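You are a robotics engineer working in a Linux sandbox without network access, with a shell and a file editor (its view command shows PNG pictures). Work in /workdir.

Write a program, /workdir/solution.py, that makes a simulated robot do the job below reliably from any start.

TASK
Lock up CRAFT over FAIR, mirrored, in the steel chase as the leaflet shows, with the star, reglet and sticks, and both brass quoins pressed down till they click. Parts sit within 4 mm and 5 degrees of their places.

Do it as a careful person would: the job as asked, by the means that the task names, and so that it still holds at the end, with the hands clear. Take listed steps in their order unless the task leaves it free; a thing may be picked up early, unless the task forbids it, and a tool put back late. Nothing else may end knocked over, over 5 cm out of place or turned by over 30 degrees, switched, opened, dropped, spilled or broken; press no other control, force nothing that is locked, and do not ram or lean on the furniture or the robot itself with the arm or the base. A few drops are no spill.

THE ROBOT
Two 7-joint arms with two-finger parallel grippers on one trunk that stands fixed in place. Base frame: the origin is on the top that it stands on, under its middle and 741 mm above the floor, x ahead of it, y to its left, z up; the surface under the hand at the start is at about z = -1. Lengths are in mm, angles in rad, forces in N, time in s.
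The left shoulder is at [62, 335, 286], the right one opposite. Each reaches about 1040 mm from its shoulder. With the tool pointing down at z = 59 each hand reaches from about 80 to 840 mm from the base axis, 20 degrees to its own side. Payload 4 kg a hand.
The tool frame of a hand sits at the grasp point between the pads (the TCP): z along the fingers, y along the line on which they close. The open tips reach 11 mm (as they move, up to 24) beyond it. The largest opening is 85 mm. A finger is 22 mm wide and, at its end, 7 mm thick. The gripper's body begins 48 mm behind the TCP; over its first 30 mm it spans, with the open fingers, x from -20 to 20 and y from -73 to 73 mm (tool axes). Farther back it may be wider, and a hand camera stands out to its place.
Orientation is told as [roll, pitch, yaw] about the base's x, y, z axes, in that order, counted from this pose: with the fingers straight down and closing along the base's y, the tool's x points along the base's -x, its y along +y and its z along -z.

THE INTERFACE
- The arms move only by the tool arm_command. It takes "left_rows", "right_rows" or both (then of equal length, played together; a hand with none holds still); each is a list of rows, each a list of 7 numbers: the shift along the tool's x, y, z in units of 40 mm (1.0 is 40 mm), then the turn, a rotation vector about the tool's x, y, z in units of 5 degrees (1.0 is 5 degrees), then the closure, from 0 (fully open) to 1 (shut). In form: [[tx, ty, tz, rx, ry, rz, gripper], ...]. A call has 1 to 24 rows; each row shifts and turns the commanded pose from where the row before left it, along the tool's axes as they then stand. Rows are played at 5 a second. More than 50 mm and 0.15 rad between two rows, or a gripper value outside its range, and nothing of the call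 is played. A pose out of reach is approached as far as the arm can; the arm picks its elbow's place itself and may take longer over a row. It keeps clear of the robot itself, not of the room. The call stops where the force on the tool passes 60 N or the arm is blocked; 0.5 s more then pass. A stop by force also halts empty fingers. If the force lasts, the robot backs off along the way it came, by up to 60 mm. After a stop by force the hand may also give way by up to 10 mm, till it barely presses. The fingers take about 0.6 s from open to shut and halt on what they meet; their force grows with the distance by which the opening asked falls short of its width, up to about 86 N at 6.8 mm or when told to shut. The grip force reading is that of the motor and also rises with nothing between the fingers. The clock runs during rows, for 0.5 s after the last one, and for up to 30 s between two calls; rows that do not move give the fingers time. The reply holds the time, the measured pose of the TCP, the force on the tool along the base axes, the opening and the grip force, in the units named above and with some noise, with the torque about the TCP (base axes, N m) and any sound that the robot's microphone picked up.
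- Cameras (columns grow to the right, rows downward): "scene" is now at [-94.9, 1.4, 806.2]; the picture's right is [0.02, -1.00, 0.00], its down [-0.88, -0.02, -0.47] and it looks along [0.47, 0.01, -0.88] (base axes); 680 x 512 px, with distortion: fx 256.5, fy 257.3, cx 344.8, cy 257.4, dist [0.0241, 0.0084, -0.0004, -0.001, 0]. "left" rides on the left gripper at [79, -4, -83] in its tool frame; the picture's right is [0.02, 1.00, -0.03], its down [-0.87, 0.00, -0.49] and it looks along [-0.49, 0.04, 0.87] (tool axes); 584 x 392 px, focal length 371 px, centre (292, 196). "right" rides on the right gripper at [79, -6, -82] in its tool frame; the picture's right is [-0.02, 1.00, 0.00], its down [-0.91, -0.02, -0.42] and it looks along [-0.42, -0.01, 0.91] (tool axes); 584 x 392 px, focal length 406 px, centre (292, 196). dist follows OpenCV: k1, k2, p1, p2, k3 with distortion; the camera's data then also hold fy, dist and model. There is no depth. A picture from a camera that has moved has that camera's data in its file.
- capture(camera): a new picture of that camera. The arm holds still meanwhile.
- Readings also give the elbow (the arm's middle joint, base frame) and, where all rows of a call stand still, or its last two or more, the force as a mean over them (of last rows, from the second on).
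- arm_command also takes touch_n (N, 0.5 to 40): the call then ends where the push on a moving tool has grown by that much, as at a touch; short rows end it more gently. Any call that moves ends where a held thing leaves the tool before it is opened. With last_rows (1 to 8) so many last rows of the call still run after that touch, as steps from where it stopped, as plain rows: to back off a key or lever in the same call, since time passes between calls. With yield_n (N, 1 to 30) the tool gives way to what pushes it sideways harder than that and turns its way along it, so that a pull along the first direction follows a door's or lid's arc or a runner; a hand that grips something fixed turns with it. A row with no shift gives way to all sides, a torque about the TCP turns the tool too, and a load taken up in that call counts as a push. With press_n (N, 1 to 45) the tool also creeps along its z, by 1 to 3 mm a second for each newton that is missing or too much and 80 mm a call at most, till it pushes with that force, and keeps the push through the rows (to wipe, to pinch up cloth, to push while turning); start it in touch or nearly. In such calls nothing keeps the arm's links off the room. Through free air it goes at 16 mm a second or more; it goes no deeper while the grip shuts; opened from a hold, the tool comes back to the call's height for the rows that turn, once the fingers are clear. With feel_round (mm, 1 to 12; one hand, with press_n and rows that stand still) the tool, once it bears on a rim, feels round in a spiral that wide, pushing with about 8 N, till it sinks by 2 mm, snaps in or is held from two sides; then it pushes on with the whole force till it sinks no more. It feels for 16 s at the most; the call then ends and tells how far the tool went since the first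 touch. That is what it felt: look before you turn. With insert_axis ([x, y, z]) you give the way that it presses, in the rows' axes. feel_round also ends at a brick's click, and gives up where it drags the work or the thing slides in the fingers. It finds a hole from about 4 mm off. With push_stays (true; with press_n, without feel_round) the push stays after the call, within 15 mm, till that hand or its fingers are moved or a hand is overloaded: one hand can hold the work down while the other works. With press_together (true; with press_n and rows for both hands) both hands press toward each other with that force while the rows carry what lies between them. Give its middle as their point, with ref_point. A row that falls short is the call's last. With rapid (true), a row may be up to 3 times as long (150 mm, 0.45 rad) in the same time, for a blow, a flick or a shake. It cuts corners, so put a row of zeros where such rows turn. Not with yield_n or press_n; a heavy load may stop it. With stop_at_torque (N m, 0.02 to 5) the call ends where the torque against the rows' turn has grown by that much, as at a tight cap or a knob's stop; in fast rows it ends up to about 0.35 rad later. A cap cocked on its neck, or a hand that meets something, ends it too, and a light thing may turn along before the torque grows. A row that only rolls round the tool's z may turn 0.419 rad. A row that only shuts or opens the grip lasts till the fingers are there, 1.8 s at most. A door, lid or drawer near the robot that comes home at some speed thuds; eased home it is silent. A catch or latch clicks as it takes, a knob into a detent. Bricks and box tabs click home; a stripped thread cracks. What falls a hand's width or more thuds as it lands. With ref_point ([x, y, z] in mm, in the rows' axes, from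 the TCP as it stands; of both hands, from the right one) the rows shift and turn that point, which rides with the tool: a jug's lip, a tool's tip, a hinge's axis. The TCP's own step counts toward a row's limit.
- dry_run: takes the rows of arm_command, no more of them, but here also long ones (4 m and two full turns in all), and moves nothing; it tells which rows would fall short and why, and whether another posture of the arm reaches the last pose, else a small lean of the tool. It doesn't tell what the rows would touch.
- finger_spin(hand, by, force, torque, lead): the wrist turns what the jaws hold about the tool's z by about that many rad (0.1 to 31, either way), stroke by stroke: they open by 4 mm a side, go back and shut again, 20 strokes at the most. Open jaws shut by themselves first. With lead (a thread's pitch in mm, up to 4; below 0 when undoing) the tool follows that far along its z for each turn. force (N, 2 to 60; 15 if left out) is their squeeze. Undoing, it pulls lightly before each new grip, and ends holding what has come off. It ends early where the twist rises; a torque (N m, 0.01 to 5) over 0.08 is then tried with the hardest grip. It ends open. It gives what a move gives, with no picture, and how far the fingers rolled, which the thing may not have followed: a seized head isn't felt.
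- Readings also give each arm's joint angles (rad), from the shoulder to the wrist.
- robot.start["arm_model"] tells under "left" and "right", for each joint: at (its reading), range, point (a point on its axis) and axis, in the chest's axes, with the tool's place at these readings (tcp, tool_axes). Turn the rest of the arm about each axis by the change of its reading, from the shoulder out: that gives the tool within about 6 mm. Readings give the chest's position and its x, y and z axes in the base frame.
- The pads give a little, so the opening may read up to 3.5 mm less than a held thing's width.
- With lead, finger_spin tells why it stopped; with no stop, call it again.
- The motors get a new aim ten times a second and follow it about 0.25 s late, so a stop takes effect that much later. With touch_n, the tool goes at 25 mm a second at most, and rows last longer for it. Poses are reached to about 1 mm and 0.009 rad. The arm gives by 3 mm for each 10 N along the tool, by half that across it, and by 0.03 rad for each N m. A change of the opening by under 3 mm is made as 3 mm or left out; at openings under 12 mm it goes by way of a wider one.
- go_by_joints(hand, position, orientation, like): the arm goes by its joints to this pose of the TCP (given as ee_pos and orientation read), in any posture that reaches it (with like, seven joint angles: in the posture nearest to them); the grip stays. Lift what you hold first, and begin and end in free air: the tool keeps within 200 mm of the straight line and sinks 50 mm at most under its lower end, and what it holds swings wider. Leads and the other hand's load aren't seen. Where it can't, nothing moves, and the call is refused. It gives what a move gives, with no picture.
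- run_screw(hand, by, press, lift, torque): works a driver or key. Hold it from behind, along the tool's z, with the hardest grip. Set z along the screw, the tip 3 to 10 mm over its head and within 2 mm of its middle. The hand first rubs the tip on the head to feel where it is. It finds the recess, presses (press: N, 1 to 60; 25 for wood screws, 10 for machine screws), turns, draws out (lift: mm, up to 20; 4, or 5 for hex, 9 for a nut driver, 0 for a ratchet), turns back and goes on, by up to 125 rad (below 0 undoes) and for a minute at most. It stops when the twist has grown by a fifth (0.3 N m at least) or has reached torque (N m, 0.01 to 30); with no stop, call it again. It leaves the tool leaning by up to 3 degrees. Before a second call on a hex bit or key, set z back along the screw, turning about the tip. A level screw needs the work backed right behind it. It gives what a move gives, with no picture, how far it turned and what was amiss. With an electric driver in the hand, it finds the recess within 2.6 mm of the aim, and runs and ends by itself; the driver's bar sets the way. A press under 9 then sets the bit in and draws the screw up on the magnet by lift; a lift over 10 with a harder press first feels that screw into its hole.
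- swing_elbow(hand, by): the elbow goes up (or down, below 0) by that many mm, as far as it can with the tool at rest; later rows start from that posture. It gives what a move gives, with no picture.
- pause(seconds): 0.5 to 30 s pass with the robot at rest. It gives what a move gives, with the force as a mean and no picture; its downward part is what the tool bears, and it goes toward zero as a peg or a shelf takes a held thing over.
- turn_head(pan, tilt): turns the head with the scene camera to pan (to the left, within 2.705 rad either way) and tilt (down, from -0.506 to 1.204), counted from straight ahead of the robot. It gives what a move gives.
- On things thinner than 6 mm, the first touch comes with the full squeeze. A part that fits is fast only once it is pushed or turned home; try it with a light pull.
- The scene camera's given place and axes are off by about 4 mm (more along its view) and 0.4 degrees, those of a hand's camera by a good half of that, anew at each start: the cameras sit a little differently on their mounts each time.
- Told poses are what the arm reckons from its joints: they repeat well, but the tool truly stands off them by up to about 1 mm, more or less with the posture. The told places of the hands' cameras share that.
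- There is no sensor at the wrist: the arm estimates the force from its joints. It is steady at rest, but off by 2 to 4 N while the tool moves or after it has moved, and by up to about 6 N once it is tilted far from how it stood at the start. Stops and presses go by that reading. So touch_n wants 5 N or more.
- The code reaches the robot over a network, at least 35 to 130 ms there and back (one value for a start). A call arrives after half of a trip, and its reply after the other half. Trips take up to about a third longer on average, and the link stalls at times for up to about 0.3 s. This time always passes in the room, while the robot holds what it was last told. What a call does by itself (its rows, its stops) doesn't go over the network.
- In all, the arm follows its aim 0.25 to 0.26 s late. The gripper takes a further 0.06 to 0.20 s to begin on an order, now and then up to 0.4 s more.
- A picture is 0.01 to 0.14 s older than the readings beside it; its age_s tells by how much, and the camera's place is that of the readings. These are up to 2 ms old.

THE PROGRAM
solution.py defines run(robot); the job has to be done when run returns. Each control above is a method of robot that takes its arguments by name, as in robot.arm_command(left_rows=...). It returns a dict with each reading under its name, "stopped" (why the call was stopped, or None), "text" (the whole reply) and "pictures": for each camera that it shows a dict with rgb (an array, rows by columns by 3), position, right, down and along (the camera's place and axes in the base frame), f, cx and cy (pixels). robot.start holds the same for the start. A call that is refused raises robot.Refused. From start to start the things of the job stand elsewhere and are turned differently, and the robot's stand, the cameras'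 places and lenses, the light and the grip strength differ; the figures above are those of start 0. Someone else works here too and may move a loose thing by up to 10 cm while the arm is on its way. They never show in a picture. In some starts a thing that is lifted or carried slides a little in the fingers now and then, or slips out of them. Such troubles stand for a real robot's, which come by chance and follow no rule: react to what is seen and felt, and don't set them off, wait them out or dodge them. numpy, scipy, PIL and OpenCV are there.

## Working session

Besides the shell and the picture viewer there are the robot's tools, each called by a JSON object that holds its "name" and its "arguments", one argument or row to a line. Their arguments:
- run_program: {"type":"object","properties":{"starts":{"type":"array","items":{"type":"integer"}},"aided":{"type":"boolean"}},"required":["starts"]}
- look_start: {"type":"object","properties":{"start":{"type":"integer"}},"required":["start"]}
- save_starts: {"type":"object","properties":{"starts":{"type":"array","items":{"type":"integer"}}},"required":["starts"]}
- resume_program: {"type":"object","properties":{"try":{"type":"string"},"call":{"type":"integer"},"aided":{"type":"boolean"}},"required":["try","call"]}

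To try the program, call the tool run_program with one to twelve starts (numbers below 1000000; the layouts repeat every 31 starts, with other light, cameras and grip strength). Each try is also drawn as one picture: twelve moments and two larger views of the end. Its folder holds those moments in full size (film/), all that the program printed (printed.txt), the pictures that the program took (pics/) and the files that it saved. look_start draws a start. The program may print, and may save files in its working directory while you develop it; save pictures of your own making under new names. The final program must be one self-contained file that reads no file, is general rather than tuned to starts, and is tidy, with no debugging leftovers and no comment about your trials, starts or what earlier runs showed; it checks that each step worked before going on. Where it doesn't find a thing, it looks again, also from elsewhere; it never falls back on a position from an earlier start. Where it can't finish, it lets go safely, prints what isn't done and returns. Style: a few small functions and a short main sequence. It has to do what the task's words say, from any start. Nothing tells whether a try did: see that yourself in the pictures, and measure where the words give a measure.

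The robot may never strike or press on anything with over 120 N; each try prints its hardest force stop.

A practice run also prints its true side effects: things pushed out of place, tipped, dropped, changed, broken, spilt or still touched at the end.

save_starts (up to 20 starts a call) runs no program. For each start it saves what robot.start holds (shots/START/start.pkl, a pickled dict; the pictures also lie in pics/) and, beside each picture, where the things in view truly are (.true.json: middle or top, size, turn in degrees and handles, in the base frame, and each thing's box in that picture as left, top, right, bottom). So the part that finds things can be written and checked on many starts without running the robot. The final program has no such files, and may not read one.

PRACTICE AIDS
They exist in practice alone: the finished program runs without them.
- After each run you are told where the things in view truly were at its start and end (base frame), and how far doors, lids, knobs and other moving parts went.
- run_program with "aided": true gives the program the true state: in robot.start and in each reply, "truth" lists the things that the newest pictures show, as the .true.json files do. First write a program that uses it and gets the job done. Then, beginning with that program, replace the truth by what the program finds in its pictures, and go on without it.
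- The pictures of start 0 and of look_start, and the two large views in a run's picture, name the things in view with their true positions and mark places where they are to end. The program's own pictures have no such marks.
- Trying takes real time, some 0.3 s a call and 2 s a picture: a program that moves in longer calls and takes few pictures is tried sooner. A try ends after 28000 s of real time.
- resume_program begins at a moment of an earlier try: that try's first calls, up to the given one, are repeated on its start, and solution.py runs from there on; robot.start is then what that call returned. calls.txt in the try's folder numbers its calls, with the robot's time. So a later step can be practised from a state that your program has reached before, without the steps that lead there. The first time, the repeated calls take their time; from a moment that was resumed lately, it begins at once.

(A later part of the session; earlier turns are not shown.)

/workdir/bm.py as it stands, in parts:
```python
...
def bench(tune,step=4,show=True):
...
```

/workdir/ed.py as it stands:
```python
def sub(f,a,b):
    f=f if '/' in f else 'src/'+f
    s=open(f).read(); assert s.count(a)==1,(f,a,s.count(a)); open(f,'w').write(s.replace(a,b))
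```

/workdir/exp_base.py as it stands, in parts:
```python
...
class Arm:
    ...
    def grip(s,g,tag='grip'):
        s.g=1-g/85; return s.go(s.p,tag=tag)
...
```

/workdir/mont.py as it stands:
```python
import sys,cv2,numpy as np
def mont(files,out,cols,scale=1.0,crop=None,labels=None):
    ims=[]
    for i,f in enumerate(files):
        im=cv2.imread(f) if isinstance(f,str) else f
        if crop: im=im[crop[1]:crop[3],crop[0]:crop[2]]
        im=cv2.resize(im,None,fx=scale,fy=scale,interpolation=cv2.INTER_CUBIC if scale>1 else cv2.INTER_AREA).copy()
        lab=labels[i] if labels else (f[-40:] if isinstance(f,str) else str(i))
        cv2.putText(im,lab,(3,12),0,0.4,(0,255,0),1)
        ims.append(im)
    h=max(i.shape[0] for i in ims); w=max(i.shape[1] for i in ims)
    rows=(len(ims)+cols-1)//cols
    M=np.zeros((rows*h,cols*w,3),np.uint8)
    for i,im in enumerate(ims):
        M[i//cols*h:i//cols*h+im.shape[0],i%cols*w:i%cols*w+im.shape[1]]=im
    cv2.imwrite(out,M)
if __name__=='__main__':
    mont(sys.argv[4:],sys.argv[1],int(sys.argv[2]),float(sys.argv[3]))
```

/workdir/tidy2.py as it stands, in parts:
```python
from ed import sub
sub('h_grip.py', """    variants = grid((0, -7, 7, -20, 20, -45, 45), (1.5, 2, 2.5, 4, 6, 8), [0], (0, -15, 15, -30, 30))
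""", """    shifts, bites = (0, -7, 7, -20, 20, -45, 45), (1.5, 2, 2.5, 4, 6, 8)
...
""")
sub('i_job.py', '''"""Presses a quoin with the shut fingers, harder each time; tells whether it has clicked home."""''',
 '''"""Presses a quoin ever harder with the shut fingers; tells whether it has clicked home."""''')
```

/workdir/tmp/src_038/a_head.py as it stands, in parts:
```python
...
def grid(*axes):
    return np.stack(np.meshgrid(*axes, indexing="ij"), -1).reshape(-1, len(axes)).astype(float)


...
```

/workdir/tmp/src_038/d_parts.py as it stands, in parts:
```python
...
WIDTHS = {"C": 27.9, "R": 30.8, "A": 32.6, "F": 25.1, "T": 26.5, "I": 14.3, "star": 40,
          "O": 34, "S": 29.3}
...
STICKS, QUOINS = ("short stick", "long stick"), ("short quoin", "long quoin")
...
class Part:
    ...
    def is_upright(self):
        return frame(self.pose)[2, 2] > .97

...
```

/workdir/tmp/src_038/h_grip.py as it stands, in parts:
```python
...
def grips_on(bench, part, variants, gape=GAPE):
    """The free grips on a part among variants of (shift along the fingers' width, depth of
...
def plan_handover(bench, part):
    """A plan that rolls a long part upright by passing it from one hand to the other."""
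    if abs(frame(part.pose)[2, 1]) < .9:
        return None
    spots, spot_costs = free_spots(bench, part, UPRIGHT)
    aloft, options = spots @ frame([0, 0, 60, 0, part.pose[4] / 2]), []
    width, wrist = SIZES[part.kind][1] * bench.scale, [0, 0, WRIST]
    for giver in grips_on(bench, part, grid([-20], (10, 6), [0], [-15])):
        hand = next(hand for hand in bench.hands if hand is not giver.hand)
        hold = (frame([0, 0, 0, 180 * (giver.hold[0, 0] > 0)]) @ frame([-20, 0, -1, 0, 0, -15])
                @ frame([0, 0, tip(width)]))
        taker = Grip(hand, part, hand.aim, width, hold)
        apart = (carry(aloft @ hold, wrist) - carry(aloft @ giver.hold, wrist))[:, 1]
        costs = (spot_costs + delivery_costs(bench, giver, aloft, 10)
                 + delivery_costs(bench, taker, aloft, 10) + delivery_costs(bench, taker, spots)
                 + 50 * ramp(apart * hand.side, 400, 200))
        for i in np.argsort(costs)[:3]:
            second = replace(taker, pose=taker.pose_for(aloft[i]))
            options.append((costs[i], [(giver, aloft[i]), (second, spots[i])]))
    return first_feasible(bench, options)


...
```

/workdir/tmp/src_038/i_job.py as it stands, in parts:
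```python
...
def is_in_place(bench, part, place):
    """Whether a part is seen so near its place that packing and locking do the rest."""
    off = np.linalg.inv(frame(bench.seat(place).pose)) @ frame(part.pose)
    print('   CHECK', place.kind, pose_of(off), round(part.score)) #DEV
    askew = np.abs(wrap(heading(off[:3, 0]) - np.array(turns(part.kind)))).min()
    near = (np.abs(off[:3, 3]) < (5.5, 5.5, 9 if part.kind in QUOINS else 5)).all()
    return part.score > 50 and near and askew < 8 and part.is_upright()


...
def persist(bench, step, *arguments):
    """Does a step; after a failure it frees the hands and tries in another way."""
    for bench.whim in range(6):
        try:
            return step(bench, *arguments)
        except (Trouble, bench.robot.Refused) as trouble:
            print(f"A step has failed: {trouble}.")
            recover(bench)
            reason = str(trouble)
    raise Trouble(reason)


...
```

```bash
cd /workdir && sed -n 1,80p src/d_parts.py
```

```text
# ---------------------------------------------------------------- parts

WIDTHS = {"C": 27.9, "R": 30.8, "A": 32.6, "F": 25.1, "T": 26.5, "I": 14.3, "star": 40,
          "O": 34, "S": 29.3}
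# The bodies, whose middles are the parts' origins; faces and ribs stand on top of them.
SIZES = {**{kind: (width, 40, 18) for kind, width in WIDTHS.items()},
         "reglet": (144.4, 8, 15), "short stick": (88.8, 12, 15), "long stick": (156.8, 12, 15),
         "short quoin": (47.3, 15, 15), "long quoin": (75.7, 15, 15)}
STICKS, QUOINS = ("short stick", "long stick"), ("short quoin", "long quoin")
SPARE, SPACERS = ("O", "S"), ("reglet", *STICKS)
# The outlines of the raised, mirrored faces, as x, y, x, y and so on in half millimetres.
FACES = {
    "A": [(-9, 35, -27, -35, -12, -35, -9, -26, 9, -26, 12, -35, 27, -35, 9, 35)],
    "C": [(0, 35, -12, 32, -19, 23, -22, 6, -9, 6, -7, 15, 0, 19, 6, 14, 8, 0, 6, -14, 0, -19,
           -7, -15, -9, -7, -22, -7, -19, -23, -12, -32, 0, -35, 11, -32, 19, -22, 23, -7, 23, 7,
           19, 22, 11, 32)],
    "F": [(-20, 35, -20, 19, 4, 19, 4, 6, -16, 6, -16, -9, 4, -9, 4, -35, 20, -35, 20, 35)],
    "I": [(-10, 35, -10, -35, 10, -35, 10, 35)],
    "O": [(0, 35, -13, 32, -22, 25, -28, 9, -28, -9, -22, -25, -13, -32, 0, -35, 13, -32, 22, -25,
           28, -9, 28, 9, 22, 25, 13, 32),
          (0, 19, 9, 14, 12, 0, 9, -14, 0, -19, -9, -14, -12, 0, -9, 14)],
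    "R": [(-6, 35, -15, 32, -21, 26, -24, 14, -22, 2, -14, -7, -25, -35, -8, -35, 3, -12, 9, -12,
           9, -35, 25, -35, 25, 35), (-4, 18, 9, 18, 9, 6, -4, 6, -7, 12)],
    "S": [(0, 35, -13, 31, -20, 22, -22, 13, -9, 13, -3, 19, 4, 17, 3, 11, -13, 6, -21, -1,
           -24, -14, -17, -29, 0, -35, 17, -29, 24, -11, 10, -11, 5, -19, -6, -18, -5, -11, 10, -6,
           19, 0, 23, 16, 15, 30)],
    "T": [(-21, 35, -21, 18, -7, 18, -7, -35, 7, -35, 7, 18, 21, 18, 21, 35)],
    "star": [(np.exp(1j * np.pi * np.arange(16) / 8) * np.tile([36, 19], 8)).view(float)]}
UPRIGHT, ON_SIDE, ON_END, FACE_DOWN = (0, 0), (89.9, 0), (0, 90), (180, 0)
CUBE = grid(*[(-.5, .5)] * 3)


@lru_cache(None)
def shape(kind):
    """A part's materials, the corners of its convex pieces, and its face's outlines in layers."""
    size = SIZES[kind]
    if kind in WIDTHS:
        layers = [[np.insert(np.reshape(line, (-1, 2)) / 2, 2, z, 1) for line in FACES[kind]]
                  for z in (9.5, 13)]
        return ("wood", "star" if kind == "star" else "ink"), [CUBE * size], layers
    if kind in QUOINS:
        wedge = np.r_[CUBE * (size[0], 15, 6) + (0, 0, 4.5), CUBE * (size[0] - 3, 9.5, 15)]
        return ("brass",), [wedge, CUBE * (.6 * size[0], 6.5, 6) + (0, 0, 10.5)], []
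    return ("red" if kind == "reglet" else "brown",), [CUBE * size], []


def bounds(kind):
    """The corners of the box round a part, from the lowest to the highest."""
    crest = 4 if kind in WIDTHS else 6 if kind in QUOINS else 0
    return CUBE * SIZES[kind] + (CUBE + .5) * (0, 0, crest)


def resting_height(kind, rest):
    return -carry(frame([0, 0, 0, 0, *rest]), bounds(kind))[:, 2].min()


def turns(kind):
    """The turns about its upright axis that leave a part looking the same."""
    return (0, 90, 180, 270) if kind == "star" else (0,) if kind in "CRAFT" else (0, 180)


@dataclass(eq=False)
class Part:
    """A thing as it was seen; sure tells that it was wholly in view and left no doubt."""
    kind: str
    pose: np.ndarray
    scale: float
    score: float = 0
    sure: bool = False

    def corners(self, margin=0):
        return carry(frame(self.pose), bounds(self.kind) * self.scale + 2 * margin * CUBE)

    def is_upright(self):
        return frame(self.pose)[2, 2] > .97

    def overlaps(self, other):
        hulls = [cv2.convexHull(np.float32(part.corners(-1)[:, :2])) for part in (self, other)]
        return cv2.intersectConvexConvex(*hulls)[0] > 20
```

```bash
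cd /workdir && python3 - <<'E'
from ed import sub
sub('h_grip.py','''    for giver in grips_on(bench, part, grid([-20], (10, 6), [0], [-15])):
''','''    bites = [10] if part.kind in QUOINS else [10, 6]
    for giver in grips_on(bench, part, grid([-20], bites, [0], [-15])):
''')
sub('h_grip.py','''    """A plan that rolls a long part upright by passing it from one hand to the other."""
''','''    """A plan that rolls a long part upright by passing it from one hand to the other. A quoin
    is tapered and needs a deep grip."""
''')
sub('i_job.py','''    return part.score > 50 and near and askew < 8 and part.is_upright()
''','''    square = askew < (13 if part.kind in WIDTHS else 8)
    return part.score > 50 and near and square and part.is_upright()
''')
sub('i_job.py','''    for bench.whim in range(6):
''','''    for bench.whim in (0, 1, 2, 3, 4, 5, 1, 2, 3, 4):
''')
E
sh final.sh && python3 lint.py; time python3 off.py
```

```text
 1662 11043 81110 solution.py
attrs never read set()
long [] triple blank False
['            print(f"A step has failed: {trouble}.")', '        print("The forme is locked up: both quoins have clicked.")', '        print(f"Not done, since {trouble}. Not in place: {missing}.")']
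[(22, 'set_in'), (23, '__init__'), (23, 'find_parts'), (23, 'search'), (24, 'calibrate'), (24, 'fit_chase'), (25, 'locate'), (32, 'route')]
0 6s F:(25), A:(25), short quoin:r, long quoin:Hr
1 9s short quoin:rr, long quoin:(40)Hr
2 15s T:(39)r, A:r, F:r, short quoin:r, long quoin:Hr
3 9s R:(37)r, short quoin:r, long quoin:Hr
4 12s reglet:r, R:(26)r, short quoin:rr, long quoin:(40)Hr
5 8s R:r, I:(26), short quoin:r, long quoin:Hr
6 10s R:(38)r, long stick:[skew25 [888, 69, 25, 117, 0, 60]]r, short quoin:r, long quoin:(42)Hr
7 11s T:(25), A:(25), R:(45)r, A:(25), short stick:(37), short quoin:(25)r, long quoin:Hr
8 5s A:?, long stick:x, short quoin:r, long quoin:Hr
9 11s R:(43)r(23), F:(43)r, short quoin:r, long quoin:Hr
10 7s short quoin:rr, long quoin:Hr
11 11s R:(39)r, reglet:(26)r, R:?, short quoin:r, long quoin:Hr
12 16s star:(36)r, I:(26)r(26), short quoin:rrr, long quoin:(36)Hr
13 11s star:(37)r, R:(39)r, short quoin:r, long quoin:Hr
14 5s R:(25), R:(25), A:x, short quoin:r, long quoin:Hr
15 8s R:(46)r, short quoin:(46)r, long quoin:(24)Hr
16 11s F:r, C:x(43)r, F:?, short quoin:(43)r(23), long quoin:Hr
17 5s reglet:x, short stick:?, short quoin:r, long quoin:Hr
18 16s R:(44)r, reglet:r, R:r, short stick:(24)r, short quoin:r
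19 11s A:r, A:r, short quoin:r, long quoin:Hr
20 11s F:r, I:r, short quoin:r, long quoin:Hr
21 8s A:(23)r, short quoin:r, long quoin:(39)Hr
22 7s short stick:(38)r, short quoin:r(23), long quoin:Hr
23 11s F:r, I:(38)r, A:?, short quoin:r, long quoin:Hr
24 10s T:r, short quoin:r, long quoin:Hr
25 13s R:(39)r, F:(37), short quoin:rrr, long quoin:Hr
26 6s I:x(41), short quoin:r, long quoin:Hr
27 11s reglet:(26), R:(26)r, F:?, short stick:(25), short quoin:rr, long quoin:Hr
28 8s R:(40)r, short quoin:r, long quoin:Hr
29 9s short stick:(24)r, short quoin:r(24), long quoin:rHr
30 8s A:(37)r, short stick:(25), short quoin:r, long quoin:Hr
real	2m30.235s
user	4m54.444s
sys	0m0.303s
```

```bash
cd /workdir && cp -r src tmp/src_042 && cp solution.py tmp/solution_042.py
```

```text
(no output)
```

{"name": "run_program", "arguments": {
  "starts": [419,420,421,424,426,428]
}}

```text
start 419: the program ran to its end; ended at 1089 s after 639 calls; force stops 0; side effects: none; picture: runs/042_start419/film.png
truly, at the start (base frame, mm): letter c type block middle [57.0, 248.0, 4.0], turned -91.0 degrees; letter r type block middle [357.0, -216.0, 4.0], turned 85.0 degrees; letter a type block middle [114.0, -58.0, 4.0], turned 96.0 degrees; letter t type block middle [232.0, -263.0, 4.0], turned 55.0 degrees; letter f type block middle [291.0, -397.0, 4.0], turned -147.0 degrees; letter a type block middle [196.0, 134.0, 4.0], turned -3.0 degrees; letter i type block middle [456.0, -274.0, 4.0], turned 7.0 degrees; letter r type block middle [433.0, 312.0, 4.0], turned -134.0 degrees; star type block middle [139.0, 26.0, 4.0], turned -12.0 degrees; thin red reglet middle [282.0, 305.0, 0.0], turned -170.0 degrees; short spacing stick middle [355.0, -335.0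, 0.0], turned -158.0 degrees; long spacing stick middle [373.0, -26.0, 0.0], turned -82.0 degrees; short quoin middle [148.0, -267.0, 0.0], turned -166.0 degrees; long quoin middle [321.0, 162.0, 0.0], turned 74.0 degrees; poster leaflet middle [526.0, 39.0, 121.0], turned -89.0 degrees; steel chase middle [268.0, -28.0, 2.0], turned -86.0 degrees
truly, at the end (base frame, mm): letter c type block middle [306.0, -68.0, 7.0], turned -86.0 degrees; letter r type block middle [305.0, -40.0, 7.0], turned -86.0 degrees; letter a type block middle [258.0, -45.0, 7.0], turned -86.0 degrees; letter f type block middle [301.0, 19.0, 7.0], turned -86.0 degrees; letter t type block middle [299.0, 45.0, 7.0], turned -86.0 degrees; letter f type block middle [260.0, -73.0, 7.0], turned -86.0 degrees; letter a type block middle [303.0, -9.0, 7.0], turned -86.0 degrees; letter i type block middle [256.0, -22.0, 7.0], turned 94.0 degrees; letter r type block middle [255.0, 0.0, 7.0], turned -86.0 degrees; star type block middle [253.0, 35.0, 7.0], turned 94.0 degrees; thin red reglet middle [279.0, -14.0, 4.0], turned -86.0 degrees; short spacing stick middle [283.0, -91.0, 4.0], turned -176.0 degrees; long spacing stick middle [230.0, -25.0, 4.0], turned -86.0 degrees; short quoin middle [285.0, -105.0, 7.0], turned 94.0 degrees; long quoin middle [216.0, -19.0, 7.0], turned 94.0 degrees; letter s type block middle [364.0, -266.0, 4.0], turned -94.0 degrees
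A step has failed: the C has left the fingers.
The forme is locked up: both quoins have clicked.

start 420: the program ran to its end; ended at 1454 s after 1018 calls; force stops 0; side effects: none; picture: runs/042_start420/film.png
truly, at the start (base frame, mm): letter c type block middle [281.0, -169.0, 9.0], turned 164.0 degrees; letter r type block middle [144.0, -173.0, 9.0], turned -81.0 degrees; letter a type block middle [411.0, -262.0, 9.0], turned 66.0 degrees; letter f type block middle [188.0, 244.0, 9.0], turned -76.0 degrees; letter t type block middle [342.0, 258.0, 9.0], turned 144.0 degrees; letter f type block middle [424.0, 228.0, 9.0], turned 114.0 degrees; letter a type block middle [115.0, 216.0, 9.0], turned 57.0 degrees; letter i type block middle [149.0, 141.0, 9.0], turned 154.0 degrees; letter r type block middle [320.0, -271.0, 9.0], turned -60.0 degrees; star type block middle [378.0, -364.0, 9.0], turned 75.0 degrees; thin red reglet middle [230.0, 340.0, 6.0], turned -5.0 degrees; long spacing stick middle [443.0, -19.0, 6.0], turned -90.0 degrees; short quoin middle [327.0, 457.0, 6.0], turned 176.0 degrees; long quoin middle [178.0, -265.0, 6.0], turned 145.0 degrees; letter s type block middle [386.0, -166.0, 9.0], turned -86.0 degrees; poster leaflet middle [615.0, 100.0, 130.0], turned -88.0 degrees
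truly, at the end (base frame, mm): letter c type block middle [371.0, 24.0, 13.0], turned -89.0 degrees; letter r type block middle [371.0, 53.0, 13.0], turned -89.0 degrees; letter a type block middle [323.0, 50.0, 13.0], turned -89.0 degrees; letter f type block middle [323.0, 21.0, 13.0], turned -89.0 degrees; letter t type block middle [369.0, 140.0, 13.0], turned -89.0 degrees; letter f type block middle [369.0, 114.0, 13.0], turned -89.0 degrees; letter a type block middle [370.0, 85.0, 13.0], turned -89.0 degrees; letter i type block middle [322.0, 74.0, 13.0], turned 91.0 degrees; letter r type block middle [322.0, 96.0, 13.0], turned -89.0 degrees; star type block middle [321.0, 132.0, 13.0], turned 91.0 degrees; thin red reglet middle [346.0, 80.0, 9.0], turned 91.0 degrees; short spacing stick middle [347.0, 2.0, 9.0], turned 0.0 degrees; long spacing stick middle [295.0, 71.0, 9.0], turned -89.0 degrees; short quoin middle [347.0, -13.0, 12.0], turned 91.0 degrees; long quoin middle [280.0, 78.0, 12.0], turned -89.0 degrees; letter o type block middle [369.0, 360.0, 19.0], turned -99.0 degrees
A step has failed: the R is not between the fingers.
A step has failed: the long quoin does not come to lie handily.
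A step has failed: the long quoin does not come to lie handily.
A step has failed: the left hand finds no way.
The forme is locked up: both quoins have clicked.

start 421: the program ran to its end; ended at 1032 s after 611 calls; force stops 0; side effects: none; picture: runs/042_start421/film.png
truly, at the start (base frame, mm): letter c type block middle [635.0, -280.0, 7.0], turned 132.0 degrees; letter r type block middle [274.0, 376.0, 7.0], turned 72.0 degrees; letter a type block middle [553.0, -297.0, 7.0], turned 175.0 degrees; letter f type block middle [293.0, -272.0, 7.0], turned -83.0 degrees; letter t type block middle [399.0, 327.0, 7.0], turned 108.0 degrees; letter f type block middle [176.0, 279.0, 7.0], turned 82.0 degrees; letter a type block middle [241.0, 186.0, 7.0], turned -12.0 degrees; letter i type block middle [413.0, 145.0, 7.0], turned -179.0 degrees; letter r type block middle [602.0, -158.0, 7.0], turned -177.0 degrees; star type block middle [240.0, -223.0, 7.0], turned -87.0 degrees; thin red reglet middle [231.0, 426.0, 4.0], turned 11.0 degrees; short spacing stick middle [233.0, -398.0, 4.0], turned -171.0 degrees; long spacing stick middle [457.0, 23.0, 4.0], turned -92.0 degrees; short quoin middle [194.0, 119.0, 4.0], turned 152.0 degrees; long quoin middle [514.0, -196.0, 6.0], turned 85.0 degrees; poster leaflet middle [596.0, 100.0, 127.0], turned -89.0 degrees
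truly, at the end (base frame, mm): letter c type block middle [370.0, -40.0, 11.0], turned -84.0 degrees; letter r type block middle [367.0, -12.0, 11.0], turned -84.0 degrees; letter a type block middle [320.0, -18.0, 11.0], turned -84.0 degrees; letter f type block middle [361.0, 48.0, 11.0], turned -84.0 degrees; letter t type block middle [359.0, 73.0, 11.0], turned -84.0 degrees; letter f type block middle [323.0, -47.0, 11.0], turned -84.0 degrees; letter a type block middle [364.0, 20.0, 11.0], turned -84.0 degrees; letter i type block middle [318.0, 5.0, 11.0], turned 96.0 degrees; letter r type block middle [316.0, 27.0, 11.0], turned -84.0 degrees; star type block middle [312.0, 62.0, 11.0], turned -84.0 degrees; thin red reglet middle [341.0, 13.0, 7.0], turned -84.0 degrees; short spacing stick middle [348.0, -64.0, 7.0], turned -174.0 degrees; long spacing stick middle [292.0, 2.0, 7.0], turned -85.0 degrees; short quoin middle [349.0, -78.0, 10.0], turned 96.0 degrees; long quoin middle [277.0, 6.0, 10.0], turned 95.0 degrees; letter s type block middle [467.0, -290.0, 18.0], turned -73.0 degrees
A step has failed: the F is not between the fingers.
The forme is locked up: both quoins have clicked.

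start 424: the program ran to its end; ended at 939 s after 594 calls; force stops 0; side effects: none; picture: runs/042_start424/film.png
truly, at the start (base frame, mm): letter c type block middle [400.0, 204.0, 10.0], turned -146.0 degrees; letter r type block middle [308.0, -323.0, 10.0], turned 58.0 degrees; letter a type block middle [87.0, 143.0, 10.0], turned -112.0 degrees; letter f type block middle [506.0, 329.0, 10.0], turned 111.0 degrees; letter t type block middle [377.0, -182.0, 10.0], turned 161.0 degrees; letter f type block middle [188.0, -36.0, 10.0], turned 48.0 degrees; letter a type block middle [289.0, 395.0, 10.0], turned 52.0 degrees; letter i type block middle [221.0, -196.0, 10.0], turned 105.0 degrees; letter r type block middle [538.0, -261.0, 10.0], turned -59.0 degrees; star type block middle [390.0, -315.0, 10.0], turned 168.0 degrees; thin red reglet middle [463.0, -40.0, 6.0], turned -91.0 degrees; short spacing stick middle [199.0, -315.0, 6.0], turned -64.0 degrees; long spacing stick middle [381.0, 298.0, 6.0], turned -5.0 degrees; short quoin middle [335.0, -249.0, 6.0], turned 147.0 degrees; long quoin middle [183.0, 363.0, 6.0], turned -66.0 degrees; steel chase middle [327.0, 6.0, 8.0], turned -95.0 degrees
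truly, at the end (base frame, mm): letter c type block middle [363.0, -46.0, 14.0], turned -96.0 degrees; letter r type block middle [318.0, 40.0, 14.0], turned -96.0 degrees; letter a type block middle [370.0, 21.0, 14.0], turned -96.0 degrees; letter f type block middle [373.0, 53.0, 14.0], turned -96.0 degrees; letter t type block middle [376.0, 81.0, 14.0], turned -96.0 degrees; letter f type block middle [310.0, -43.0, 14.0], turned -96.0 degrees; letter a type block middle [313.0, -11.0, 14.0], turned -96.0 degrees; letter i type block middle [316.0, 15.0, 14.0], turned 84.0 degrees; letter r type block middle [366.0, -14.0, 14.0], turned -96.0 degrees; star type block middle [322.0, 79.0, 14.0], turned -96.0 degrees; thin red reglet middle [343.0, 19.0, 11.0], turned -96.0 degrees; short spacing stick middle [334.0, -68.0, 11.0], turned -6.0 degrees; long spacing stick middle [286.0, 17.0, 11.0], turned -96.0 degrees; short quoin middle [332.0, -84.0, 14.0], turned 85.0 degrees; long quoin middle [270.0, 26.0, 14.0], turned 84.0 degrees
A step has failed: the F is not between the fingers.
A step has failed: the long quoin has left the fingers.
The forme is locked up: both quoins have clicked.

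start 426: the program ran to its end; ended at 992 s after 596 calls; force stops 0; side effects: none; picture: runs/042_start426/film.png
truly, at the start (base frame, mm): letter c type block middle [88.0, -117.0, 3.0], turned 151.0 degrees; letter r type block middle [116.0, 109.0, 3.0], turned 2.0 degrees; letter f type block middle [310.0, -290.0, 3.0], turned -86.0 degrees; letter t type block middle [306.0, 196.0, 3.0], turned -43.0 degrees; letter f type block middle [483.0, -111.0, 3.0], turned -3.0 degrees; letter a type block middle [248.0, 303.0, 3.0], turned -105.0 degrees; letter i type block middle [146.0, 340.0, 3.0], turned 55.0 degrees; letter r type block middle [418.0, -275.0, 3.0], turned 172.0 degrees; star type block middle [405.0, -365.0, 3.0], turned 151.0 degrees; thin red reglet middle [419.0, 72.0, 0.0], turned -81.0 degrees; short spacing stick middle [458.0, 393.0, 0.0], turned -175.0 degrees; long spacing stick middle [316.0, 339.0, 0.0], turned -6.0 degrees; short quoin middle [323.0, -147.0, 0.0], turned -171.0 degrees; long quoin middle [227.0, -170.0, 0.0], turned 159.0 degrees; poster leaflet middle [568.0, 116.0, 115.0], turned -94.0 degrees; letter o type block middle [429.0, 262.0, 14.0], turned -107.0 degrees
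truly, at the end (base frame, mm): letter c type block middle [306.0, -20.0, 7.0], turned -97.0 degrees; letter r type block middle [310.0, 9.0, 7.0], turned -97.0 degrees; letter a type block middle [262.0, 13.0, 7.0], turned -97.0 degrees; letter f type block middle [317.0, 69.0, 7.0], turned -97.0 degrees; letter t type block middle [320.0, 94.0, 7.0], turned -97.0 degrees; letter f type block middle [259.0, -16.0, 7.0], turned -96.0 degrees; letter a type block middle [313.0, 41.0, 7.0], turned -97.0 degrees; letter i type block middle [265.0, 36.0, 7.0], turned 83.0 degrees; letter r type block middle [267.0, 58.0, 7.0], turned -97.0 degrees; star type block middle [271.0, 93.0, 7.0], turned 173.0 degrees; thin red reglet middle [289.0, 39.0, 4.0], turned -97.0 degrees; short spacing stick middle [280.0, -38.0, 4.0], turned 174.0 degrees; long spacing stick middle [238.0, 38.0, 4.0], turned -96.0 degrees; short quoin middle [278.0, -52.0, 7.0], turned -97.0 degrees; long quoin middle [225.0, 47.0, 7.0], turned 84.0 degrees; letter o type block middle [429.0, 262.0, 14.0], turned -107.0 degrees
The forme is locked up: both quoins have clicked.

start 428: the program ran to its end; ended at 938 s after 574 calls; force stops 0; side effects: none; picture: runs/042_start428/film.png
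truly, at the start (base frame, mm): letter c type block middle [336.0, 211.0, 11.0], turned -30.0 degrees; letter r type block middle [244.0, 378.0, 11.0], turned -140.0 degrees; letter a type block middle [452.0, -304.0, 11.0], turned 111.0 degrees; letter f type block middle [442.0, 213.0, 11.0], turned -24.0 degrees; letter t type block middle [135.0, 132.0, 11.0], turned -118.0 degrees; letter f type block middle [108.0, 219.0, 11.0], turned 125.0 degrees; letter a type block middle [233.0, -155.0, 11.0], turned 3.0 degrees; letter i type block middle [335.0, -131.0, 11.0], turned 158.0 degrees; letter r type block middle [187.0, -299.0, 11.0], turned 148.0 degrees; star type block middle [84.0, -84.0, 11.0], turned -36.0 degrees; thin red reglet middle [419.0, -17.0, 8.0], turned 87.0 degrees; short spacing stick middle [388.0, 413.0, 8.0], turned -148.0 degrees; long spacing stick middle [374.0, 348.0, 8.0], turned -7.0 degrees; short quoin middle [156.0, -81.0, 8.0], turned 66.0 degrees; long quoin middle [487.0, -396.0, 8.0], turned -26.0 degrees; poster leaflet middle [590.0, -11.0, 137.0], turned -90.0 degrees
truly, at the end (base frame, mm): letter c type block middle [344.0, -19.0, 15.0], turned -97.0 degrees; letter r type block middle [347.0, 11.0, 15.0], turned -97.0 degrees; letter a type block middle [299.0, 14.0, 15.0], turned -97.0 degrees; letter f type block middle [354.0, 71.0, 15.0], turned -97.0 degrees; letter t type block middle [357.0, 97.0, 15.0], turned -97.0 degrees; letter f type block middle [296.0, -15.0, 15.0], turned -97.0 degrees; letter a type block middle [351.0, 42.0, 15.0], turned -97.0 degrees; letter i type block middle [302.0, 38.0, 15.0], turned 83.0 degrees; letter r type block middle [304.0, 60.0, 15.0], turned -97.0 degrees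; star type block middle [309.0, 96.0, 15.0], turned 83.0 degrees; thin red reglet middle [326.0, 41.0, 11.0], turned 83.0 degrees; short spacing stick middle [317.0, -37.0, 11.0], turned 173.0 degrees; long spacing stick middle [275.0, 39.0, 11.0], turned -97.0 degrees; short quoin middle [315.0, -52.0, 14.0], turned 84.0 degrees; long quoin middle [261.0, 48.0, 14.0], turned 83.0 degrees; letter s type block middle [339.0, -248.0, 15.0], turned 130.0 degrees
A step has failed: the T is not between the fingers.
The forme is locked up: both quoins have clicked.
```

```bash
cd /workdir && cat pm.py fr.py t47.py; python3 pm.py 042_start420 530 760 | cut -c1-170 | grep -v dry_run | head -170
```

```text
"""pm.py run cols zoom call,call,...  : montage of a final run's pictures by call number"""
import sys,glob,os
from mont import mont
d=glob.glob(f'/workdir/runs/{sys.argv[1]}*')[0]
calls=[l.split() for l in open(d+'/calls.txt')]
caps=[int(c[0]) for c in calls if c[3]=='capture']
fs=sorted(glob.glob(d+'/pics/*.png'),key=lambda f:int(os.path.basename(f).split('_')[0]))[-len(caps):]
m=dict(zip(caps,fs))
if len(sys.argv)==4:
    a,b=map(int,sys.argv[2:]); t=0
    out=[]
    for c in calls:
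        if a<=int(c[0])<=b and c[3]!='dry_run': out.append(f"{c[0]}:{'CAP'+m[int(c[0])][-9:-4] if c[3]=='capture' else round(float(c[1])-t,1)}")
        t=float(c[1])
    print(' '.join(out))
else:
    ns=list(map(int,sys.argv[4].split(','))); mont([m[n] for n in ns],'/tmp/m.png',int(sys.argv[2]),float(sys.argv[3]),labels=[f'{n} {m[n][-9:-4]}' for n in ns])
"""pictures of final runs (no meta) by call number"""
from rl import *
import rl
LAY=pickle.load(open('tmp/layouts.pkl','rb'))
def capfiles(run):
    d=rundir(run); caps=[int(l.split()[0]) for l in open(d+'/calls.txt') if l.split()[3]=='capture']
    fs=sorted(glob.glob(d+'/pics/*.png'),key=lambda f:int(os.path.basename(f).split('_')[0]))[-len(caps):]
    return {c:f for c,f in zip(caps,fs) if 'scene' not in f}
_m=pickle.load(open(rundir('026_start329')+'/meta.pkl','rb'))
MOUNT={'left':np.linalg.inv(_m[0]['hand'])@_m[0]['camera'],'right':np.linalg.inv(_m[6]['hand'])@_m[6]['camera']}
def fpic(run,call,hide=True):
    L=LAY[int(run.split('start')[-1])%31]; f=capfiles(run)[call]; p=Picture(dev.load(f)); p.camera=frame([0,0,-L['z']])@p.camera; p.file=f
    p.hand=p.camera@np.linalg.inv(MOUNT['left' if 'left' in f else 'right']); mask_fingers(p,85)
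    b=Bench.__new__(Bench); b.forme,b.scale,b.fixed=L['forme'],L['k'],L['fixed']; b.loose=[]; b.hands=[]; b.done=[]; b.sought=(); b.top=solid(b.in_forme(*MIDDLE),(-675,-400,-999),(675,400,999),0)
    if hide: b.hide_fixtures(p)
    return p,b
PAL=np.float32([(128,128,128),(240,200,140),(0,0,120),(255,0,0),(110,60,20),(200,200,0)])
def matimg(p): return np.uint8(materials(p)@PAL*(1-.6*p.hidden[...,None]))
from fr import *
imgs=[]
for c in map(int,sys.argv[2].split(',')):
    p,b=fpic(sys.argv[1],c); b.sought=('R',)
    new=find_parts(p,[],guises(('R',)),b.scale)
    print(c,[(q.kind,q.pose[[0,1,3,4,5]].round().astype(int).tolist(),round(q.score),bool(q.sure),q.second) for q in new])
    imgs+=[draw(p,new,z=1.3),cv2.resize(matimg(p),None,fx=1.3,fy=1.3)]
sheet(imgs,2)
538:4.8 539:2.5 540:1.6 541:1.4 543:2.5 544:2.4 545:1.6 546:1.6 548:5.4 549:0.8 567:5.5 568:1.0 569:CAPright 571:5.4 572:1.0 590:5.5 591:1.0 592:2.6 593:1.8 594:1.4 596:2
```

View /workdir/runs/042_start420/film.png

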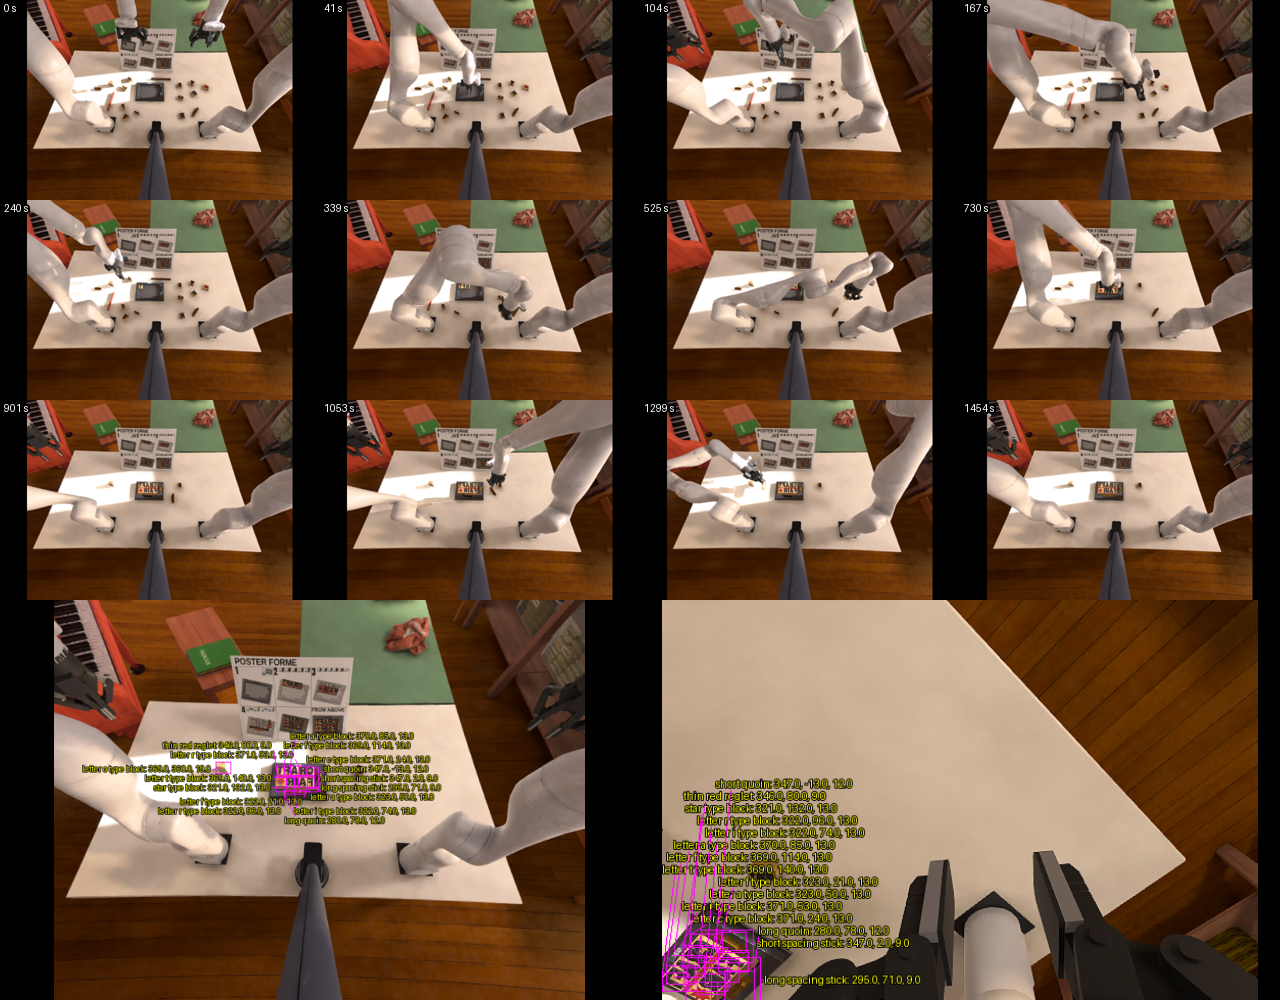

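```bash
cd /workdir && python3 pm.py 042_start420 530 1020; sed -n 548,600p runs/042_start420/calls.txt | cut -c1-200; cat src/f_plan.py src/e_hand.py
```

```text
538:4.8 539:2.5 540:1.6 541:1.4 543:2.5 544:2.4 545:1.6 546:1.6 548:5.4 549:0.8 567:5.5 568:1.0 569:CAPright 571:5.4 572:1.0 590:5.5 591:1.0 592:2.6 593:1.8 594:1.4 596:2.4 597:2.2 598:1.5 599:1.4 601:4.6 613:4.4 614:CAPright 616:4.4 628:4.6 629:2.5 630:1.8 631:1.4 633:2.1 634:2.7 635:1.0 636:1.6 637:1.5 639:5.4 640:0.8 655:5.2 656:CAPright 658:5.2 673:5.4 674:0.7 675:2.6 676:1.8 677:1.3 679:1.8 680:2.4 681:1.6 682:1.5 684:5.4 685:1.1 697:5.4 698:0.7 699:CAPright 701:5.4 702:0.7 714:5.5 715:1.2 716:2.5 717:1.8 718:1.4 720:1.8 721:2.2 722:1.6 723:1.4 724:1.6 726:5.4 741:5.2 742:CAPright 744:5.2 759:5.4 760:0.7 761:2.7 762:1.7 763:1.4 765:1.8 766:2.3 767:1.6 768:1.6 770:5.5 771:1.4 783:5.3 784:0.8 785:CAPright 787:5.3 788:0.8 800:5.4 801:1.2 802:2.5 803:1.6 804:1.4 806:1.8 807:2.2 808:1.6 809:1.6 811:5.4 812:0.8 827:5.1 828:CAPright 830:5.2 845:5.5 846:0.8 847:2.5 848:2.0 849:1.4 851:1.8 852:2.2 853:1.5 854:1.6 856:5.3 857:1.4 872:5.4 873:0.9 874:CAPright 876:5.4 877:1.0 892:5.4 893:1.4 894:2.5 895:1.8 896:1.3 898:3.0 899:2.2 900:1.6 901:1.4 904:5.6 905:2.7 908:5.4 909:3.6 910:CAPright 913:5.4 914:3.6 917:5.3 918:3.6 919:2.6 920:1.7 921:1.4 923:3.8 925:3.9 926:2.6 927:1.6 928:1.5 929:1.6 931:5.4 932:3.2 933:5.1 934:1.2 935:0.9 937:2.2 938:2.2 939:1.7 940:1.4 941:1.6 943:4.2 948:4.4 949:CAP_left 952:1.6 953:2.5 954:1.8 955:1.4 957:1.1 959:1.6 960:1.4 962:4.4 963:5.9 964:1.2 966:5.4 967:0.8 968:CAP_left 970:5.2 971:CAP_left 973:3.0 974:CAP_left 976:3.5 977:CAP_left 979:4.0 980:CAP_left 982:3.0 983:CAP_left 985:3.6 986:CAP_left 988:3.6 989:CAP_left 992:2.2 993:CAP_left 996:1.6 997:2.6 998:1.8 999:1.3 1001:3.4 1002:CAP_left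 1003:1.5 1004:1.8 1005:1.4 1006:1.3 1007:1.4 1008:1.4 1010:1.2 1011:3.9 1012:1.2 1013:2.0 1014:1.2 1015:1.6 1017:5.4 1018:1.2
548 884.0 s arm_command
549 884.8 s arm_command
550 884.8 s dry_run
551 884.9 s dry_run
552 885.0 s dry_run
553 885.1 s dry_run
554 885.1 s dry_run
555 885.2 s dry_run
556 885.3 s dry_run
557 885.4 s dry_run
558 885.5 s dry_run
559 885.5 s dry_run
560 885.6 s dry_run
561 885.7 s dry_run
562 887.2 s dry_run
563 887.3 s dry_run
564 887.4 s dry_run
565 887.5 s dry_run
566 887.5 s dry_run
567 893.0 s arm_command
568 894.0 s arm_command
569 894.1 s capture
570 895.2 s dry_run
571 900.6 s arm_command
572 901.6 s arm_command
573 901.6 s dry_run
574 901.7 s dry_run
575 901.8 s dry_run
576 901.9 s dry_run
577 902.0 s dry_run
578 902.0 s dry_run
579 902.1 s dry_run
580 902.2 s dry_run
581 902.3 s dry_run
582 902.4 s dry_run
583 902.5 s dry_run
584 902.5 s dry_run
585 904.1 s dry_run
586 904.2 s dry_run
587 904.3 s dry_run
588 904.3 s dry_run
589 904.4 s dry_run
590 909.9 s arm_command
591 910.9 s arm_command
592 913.5 s arm_command
593 915.3 s arm_command
594 916.7 s arm_command
595 916.8 s dry_run
596 919.2 s arm_command
597 921.4 s arm_command
598 922.9 s arm_command
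599 924.3 s arm_command
600 924.9 s dry_run
# ---------------------------------------------------------------- planning

def solid(at, low, high, margin):
    """An obstacle: a box in a frame, grown by a margin."""
    low, high = np.array(low, float), np.array(high, float)
    return np.linalg.inv(at @ frame((low + high) / 2)), (high - low) / 2, margin


ROBOT = [solid(frame([60, 330, 0]), (0, 0, 0), (0, 0, 400), 56),
         solid(frame([60, -330, 0]), (0, 0, 0), (0, 0, 400), 56),
         solid(frame([10, 0, 0, 0, 0, -8]), (0, 0, 0), (0, 0, 850), 32),
         solid(np.eye(4), (-130, -20, 0), (60, 20, 100), 15),
         solid(np.eye(4), (-20, -20, 0), (20, 20, 30), 35)]
TABLE = solid(np.eye(4), (-2000, -2000, -100), (2000, 2000, 0), 0)


def hull(obstacle):
    """Points that enclose an obstacle."""
    (inverse, half, margin), ball = obstacle, grid(*[(-1, 0, 1)] * 3)
    corners = 2 * half * CUBE[:, None] + margin * ball / np.maximum(length(ball), 1)[:, None]
    return carry(np.linalg.inv(inverse), corners.reshape(-1, 3))


def distance(points, solids):
    """How far each point is from the nearest obstacle."""
    columns, nearest = points.reshape(-1, 3).T, np.inf
    for inverse, half, margin in solids:
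        beyond = np.abs(inverse[:3, :3] @ columns + inverse[:3, 3:]) - half[:, None]
        outside = np.sqrt((np.maximum(beyond, 0) ** 2).sum(0))
        nearest = np.minimum(nearest, outside + np.minimum(beyond.max(0), 0) - margin)
    return nearest.reshape(points.shape[:-1])


def room(hand, poses, balls, solids):
    """The clearance of hand and forearm at each pose; negative also where it is out of reach."""
    frames, wrist = frame(poses), hand.wrist(poses)
    reach, bearing = length(wrist), np.radians(heading(wrist))
    bend = np.arccos(np.clip((reach ** 2 + FOREARM ** 2 - UPPER_ARM ** 2) / (2 * reach * FOREARM),
                             -1, 1))
    slope = np.arcsin(wrist[:, 2] / reach) - bend
    forearm = np.c_[np.cos(slope) * np.cos(bearing), np.cos(slope) * np.sin(bearing), np.sin(slope)]
    arm = hand.shoulder + wrist[:, None] - forearm[:, None] * np.array([[60], [120], [180]])
    clear = np.minimum((distance(carry(frames, balls[:, :3]), solids) - balls[:, 3]).min(1),
                       distance(arm, solids).min(1) - 50)
    possible = ((252 < reach) & (reach < 726) & (np.abs(hand.twist(poses) - 180) < 168)
                & (np.abs(bearing) < 2.6) & ((forearm * frames[:, :3, 2]).sum(1) < .37))
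    return np.where(possible, clear, -100)


def route(hand, start, goal, balls, solids, patience=1):
    """A clear path that swings round the arm's base, or None. From both ends, branches grow
    toward points ever farther off the direct way, till they meet. Only near a tight end does
    it pass close to things."""
    def polar(pose):
        arm, bearing = pose[:2] - hand.shoulder[:2], heading(hand.wrist(pose))
        return np.r_[length(arm), 8 * (bearing + wrap(heading(arm) - bearing)), pose[2:]]

    def plain(path):
        around = np.c_[np.cos(np.radians(path[:, 1] / 8)), np.sin(np.radians(path[:, 1] / 8))]
        return np.c_[hand.shoulder[:2] + path[:, :1] * around, path[:, 2:]]

    def grow(branches, point):
        branch = min(branches, key=lambda branch: length(branch[-1] - point) + 40 * len(branch))
        leg = divide([branch[-1], point], 20)
        needed = np.minimum(np.interp(length(leg - a), (80, 100, 200), (tight, berths[0], BERTH)),
                            np.interp(length(leg - b), (100, 200), (berths[1], BERTH)))
        count = np.cumprod(room(hand, plain(leg), balls, solids) >= needed).sum()
        if count == len(leg) or count > 2:
            branches.append([*branch, point if count == len(leg) else leg[count - 2]])
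        return count == len(leg)

    a, b, dice = polar(start), polar(goal), np.random.default_rng(0)
    trees, clear = ([[a]], [[b]]), room(hand, np.array([start, goal]), balls, solids)
    berths = np.clip(.6 * clear, 0, BERTH)
    tight = min(clear[0], berths[0])
    for spread in ramp(np.arange(200 * patience), 0, 199) ** .7:
        offset = dice.uniform((-200, -300, 0, -90, 0, -40), (200, 300, 250, 90, 0, 40))
        point = b + (a - b) * dice.beta(.4, .4, 6) * (spread > 0) + offset * spread * dice.random(6)
        if all([grow(branches, point) for branches in trees]):
            return plain(divide(trees[0][-1] + trees[1][-1][-2::-1], 30))
    return None


def coarse(path, count=7):
    """A few poses of a path, enough for a dry run."""
    return path[::-1][::int(np.ceil(len(path) / count))][::-1]


def effort(hand, poses):
    """A cost that favours an easy posture near the present one."""
    return (np.abs(hand.twist(poses) - 180) / 150 + np.abs(poses[:, 3] - hand.aim[3]) / 400
            + np.abs(length(hand.wrist(poses)) - 450) / 250 + np.abs(poses[:, 5]) / 40
            + length(poses[:, :3] - hand.aim[:3]) / 600)


# ---------------------------------------------------------------- hands

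def tip(opening):
    """How far the fingertips reach beyond the TCP."""
    return np.sqrt(57.5 ** 2 - (opening / 2 - 5.5) ** 2) - 33


def finger_balls(opening):
    """The finger on the +y side as balls (x, y, z, radius) in the hand's frame."""
    y, z = opening / 2, -tip(opening)
    links = np.linspace((y + 7, z + 48), (13, 80), 5)
    return np.array([(x, y + 3.5, z + 3.5, 3.5) for x in (-8, -3, 3, 8)]
                    + [(x, y + 6.5, z + up, 6.5) for x in (-5, 5) for up in (13, 23, 33)]
                    + [(x, *link, 10) for x in (-11, 11) for link in links]
                    + [(0, y + 18, z + 55, 18), (0, 50, 68, 22)])


def hand_balls(opening):
    body = [(0, 0, z, 43) for z in range(120, 330, 40)] + [(0, 0, 75, 28), (42, 0, 95, 18)]
    camera = [(-83, 0, 98, 23), (-62, -28, 148, 25), (-62, 28, 148, 25)]
    return np.vstack([finger_balls(opening), finger_balls(opening) * (1, -1, 1, 1), body, camera])


def divide(poses, step=40, turn=8):
    """Poses along the straight legs through the given ones, without the first."""
    legs = []
    for a, b in zip(poses[:-1], poses[1:]):
        count = max(1, length(b[:3] - a[:3]) / step, np.abs(b[3:] - a[3:]).sum() / turn)
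        legs.append(np.linspace(a, b, int(np.ceil(count)) + 1)[1:])
    return np.vstack(legs)


class Hand:
    """One arm. In the hand's frame the fingers point to -z and close along y, and the camera
    is on the -x side. Told heights are shifted so that the table is at z = 0."""

    def __init__(self, robot, name):
        self.robot, self.name, self.reply = robot, name, robot.start
        self.shoulder, self.side = SHOULDER[name], np.sign(SHOULDER[name][1])
        self.shift, self.mount_error = np.zeros(3), np.eye(4)
        self.grip, self.clicked = None, False
        self.opening, self.aim = 85, self.unwound(self.measured())
        self.mount = np.linalg.inv(frame(self.aim)) @ Picture(robot.start["pictures"][name]).camera
        self.home = self.unwound(np.array([330, 540 * self.side, 340, 180 + 38 * self.side, 0, 0]))

    def reading(self, what):
        return np.array(self.reply[f"{self.name}_{what}"])

    def measured(self):
        turn = Rotation.from_euler("xyz", self.reading("orientation"))
        return np.r_[self.reading("ee_pos") + self.shift, turn.as_euler("ZXY", degrees=True)]

    def wrist(self, poses):
        """The wrist's place, counted from the shoulder."""
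        return carry(frame(poses), [0, 0, WRIST]) - self.shoulder

    def twist(self, poses):
        """The hand's turn against the arm; the last joint allows nearly 0 to 360."""
        return poses[..., 3] - heading(self.wrist(poses))

    def unwound(self, poses):
        poses = np.array(poses, float)
        poses[..., 3] -= self.twist(poses) // 360 * 360
        return poses

    def rows(self, path):
        frames = frame([self.aim, *path]) @ DOWN
        steps = np.linalg.inv(frames[:-1]) @ frames[1:]
        turns = Rotation.from_matrix(steps[:, :3, :3]).as_rotvec(degrees=True)
        closure = np.full(len(steps), 1 - self.opening / 85)
        return {f"{self.name}_rows": np.c_[steps[:, :3, 3] / 40, turns / 5, closure].tolist()}

    def trust_reading(self, share):
        """Draws the pose that is believed to be commanded toward the measured one."""
        miss = self.measured() - self.aim
        self.aim = self.aim + share * np.r_[miss[:3], wrap(miss[3:])]

    def move(self, *poses, step=40, **options):
        """Goes through the poses; tells whether it arrived without a stop."""
        path = np.vstack([divide([self.aim, *poses], step), poses[-1]])
        for first in range(0, len(path), 24):
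            self.reply = self.robot.arm_command(**self.rows(path[first:first + 24]), **options)
            self.aim = path[first:first + 24][-1]
            self.clicked |= bool(re.search("heard:.*(snap|click)", self.reply["text"]))
            if self.grip and not self.holds():
                self.trust_reading(1)
                raise Trouble(f"the {self.grip.part.kind} has left the fingers")
            if self.reply["stopped"] or "out of reach" in self.reply["text"]:
                self.trust_reading(1)
                return False
        return True

    def feel(self, pose, step, force):
        """Goes toward a pose till it touches something; tells whether it has. The force reading
        is rough, so a touch counts only if a firmer try gets no farther."""
        for touch in (force, force + 2, force + 3, force + 4):
            before = self.measured()[:3]
            if self.move(pose, step=step, touch_n=touch):
                return False
            if touch > force and length(self.measured()[:3] - before) < 1:
                break
        return True

    def follow(self, path):
        if not self.move(*path):
            raise Trouble(f"the {self.name} hand stopped on its way: {self.reply['stopped']}")
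        self.trust_reading(.3)

    def can_follow(self, path):
        try:
            text = self.robot.dry_run(**self.rows(path))["text"]
            if "fall short" in text: print('   dry', self.name, text[text.find("(row"):][:70]) #DEV
            return "fall short" not in text
        except self.robot.Refused:
            return False

    def straighten(self):
        """Takes a plain posture with the elbow up, over the hand's home."""
        way = self.side * self.robot.start["arm_model"][self.name]["axis"][0][2]
        for _ in range(8):
            with suppress(self.robot.Refused):
                self.reply = self.robot.go_by_joints(
                    hand=self.name, position=[*self.home[:2].tolist(), 400],
                    orientation=[0, 0, float(np.radians(wrap(self.home[3])))],
                    like=[float(.66 * way), .15, 0, 1.45, 0, 1.55, 0])
                break
        self.aim = self.unwound(self.measured())
        self.follow([self.home])

    def contorted(self):
        return abs(self.reading("joint angles")[2]) > 1.2

    def holds(self):
        return self.grip is not None and self.reading("finger_gap") > self.grip.width - 4

    def balls(self):
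        """The hand with what it holds."""
        return hand_balls(self.opening) if self.grip is None else self.grip.balls()

    def set_opening(self, opening):
        self.opening = float(np.clip(opening, 0, 85))
        self.move(*[self.aim] * 3)

    def capture(self):
        picture = Picture(self.robot.capture(camera=self.name)["pictures"][self.name])
        picture.camera = frame(self.shift) @ picture.camera @ self.mount_error
        picture.hand, gap = frame(self.measured()), self.reading("finger_gap")
        y, z = gap / 2, -tip(gap)
        pad = [(y, z), (y + 7, z), (y + 14, z + 7), (y + 14, z + 45), (y, z + 45)]
        links = [(y, z + 40), (y + 34, z + 38), (70, 62), (10, 62)]
        for side, (outline, half) in itertools.product((-1, 1), ((pad, 11), (links, 17))):
            corners = [(x, side * y, z) for y, z in outline for x in (-half, half)]
            picture.paint(picture.hidden, carry(picture.hand, corners), border=7)
        return picture
```

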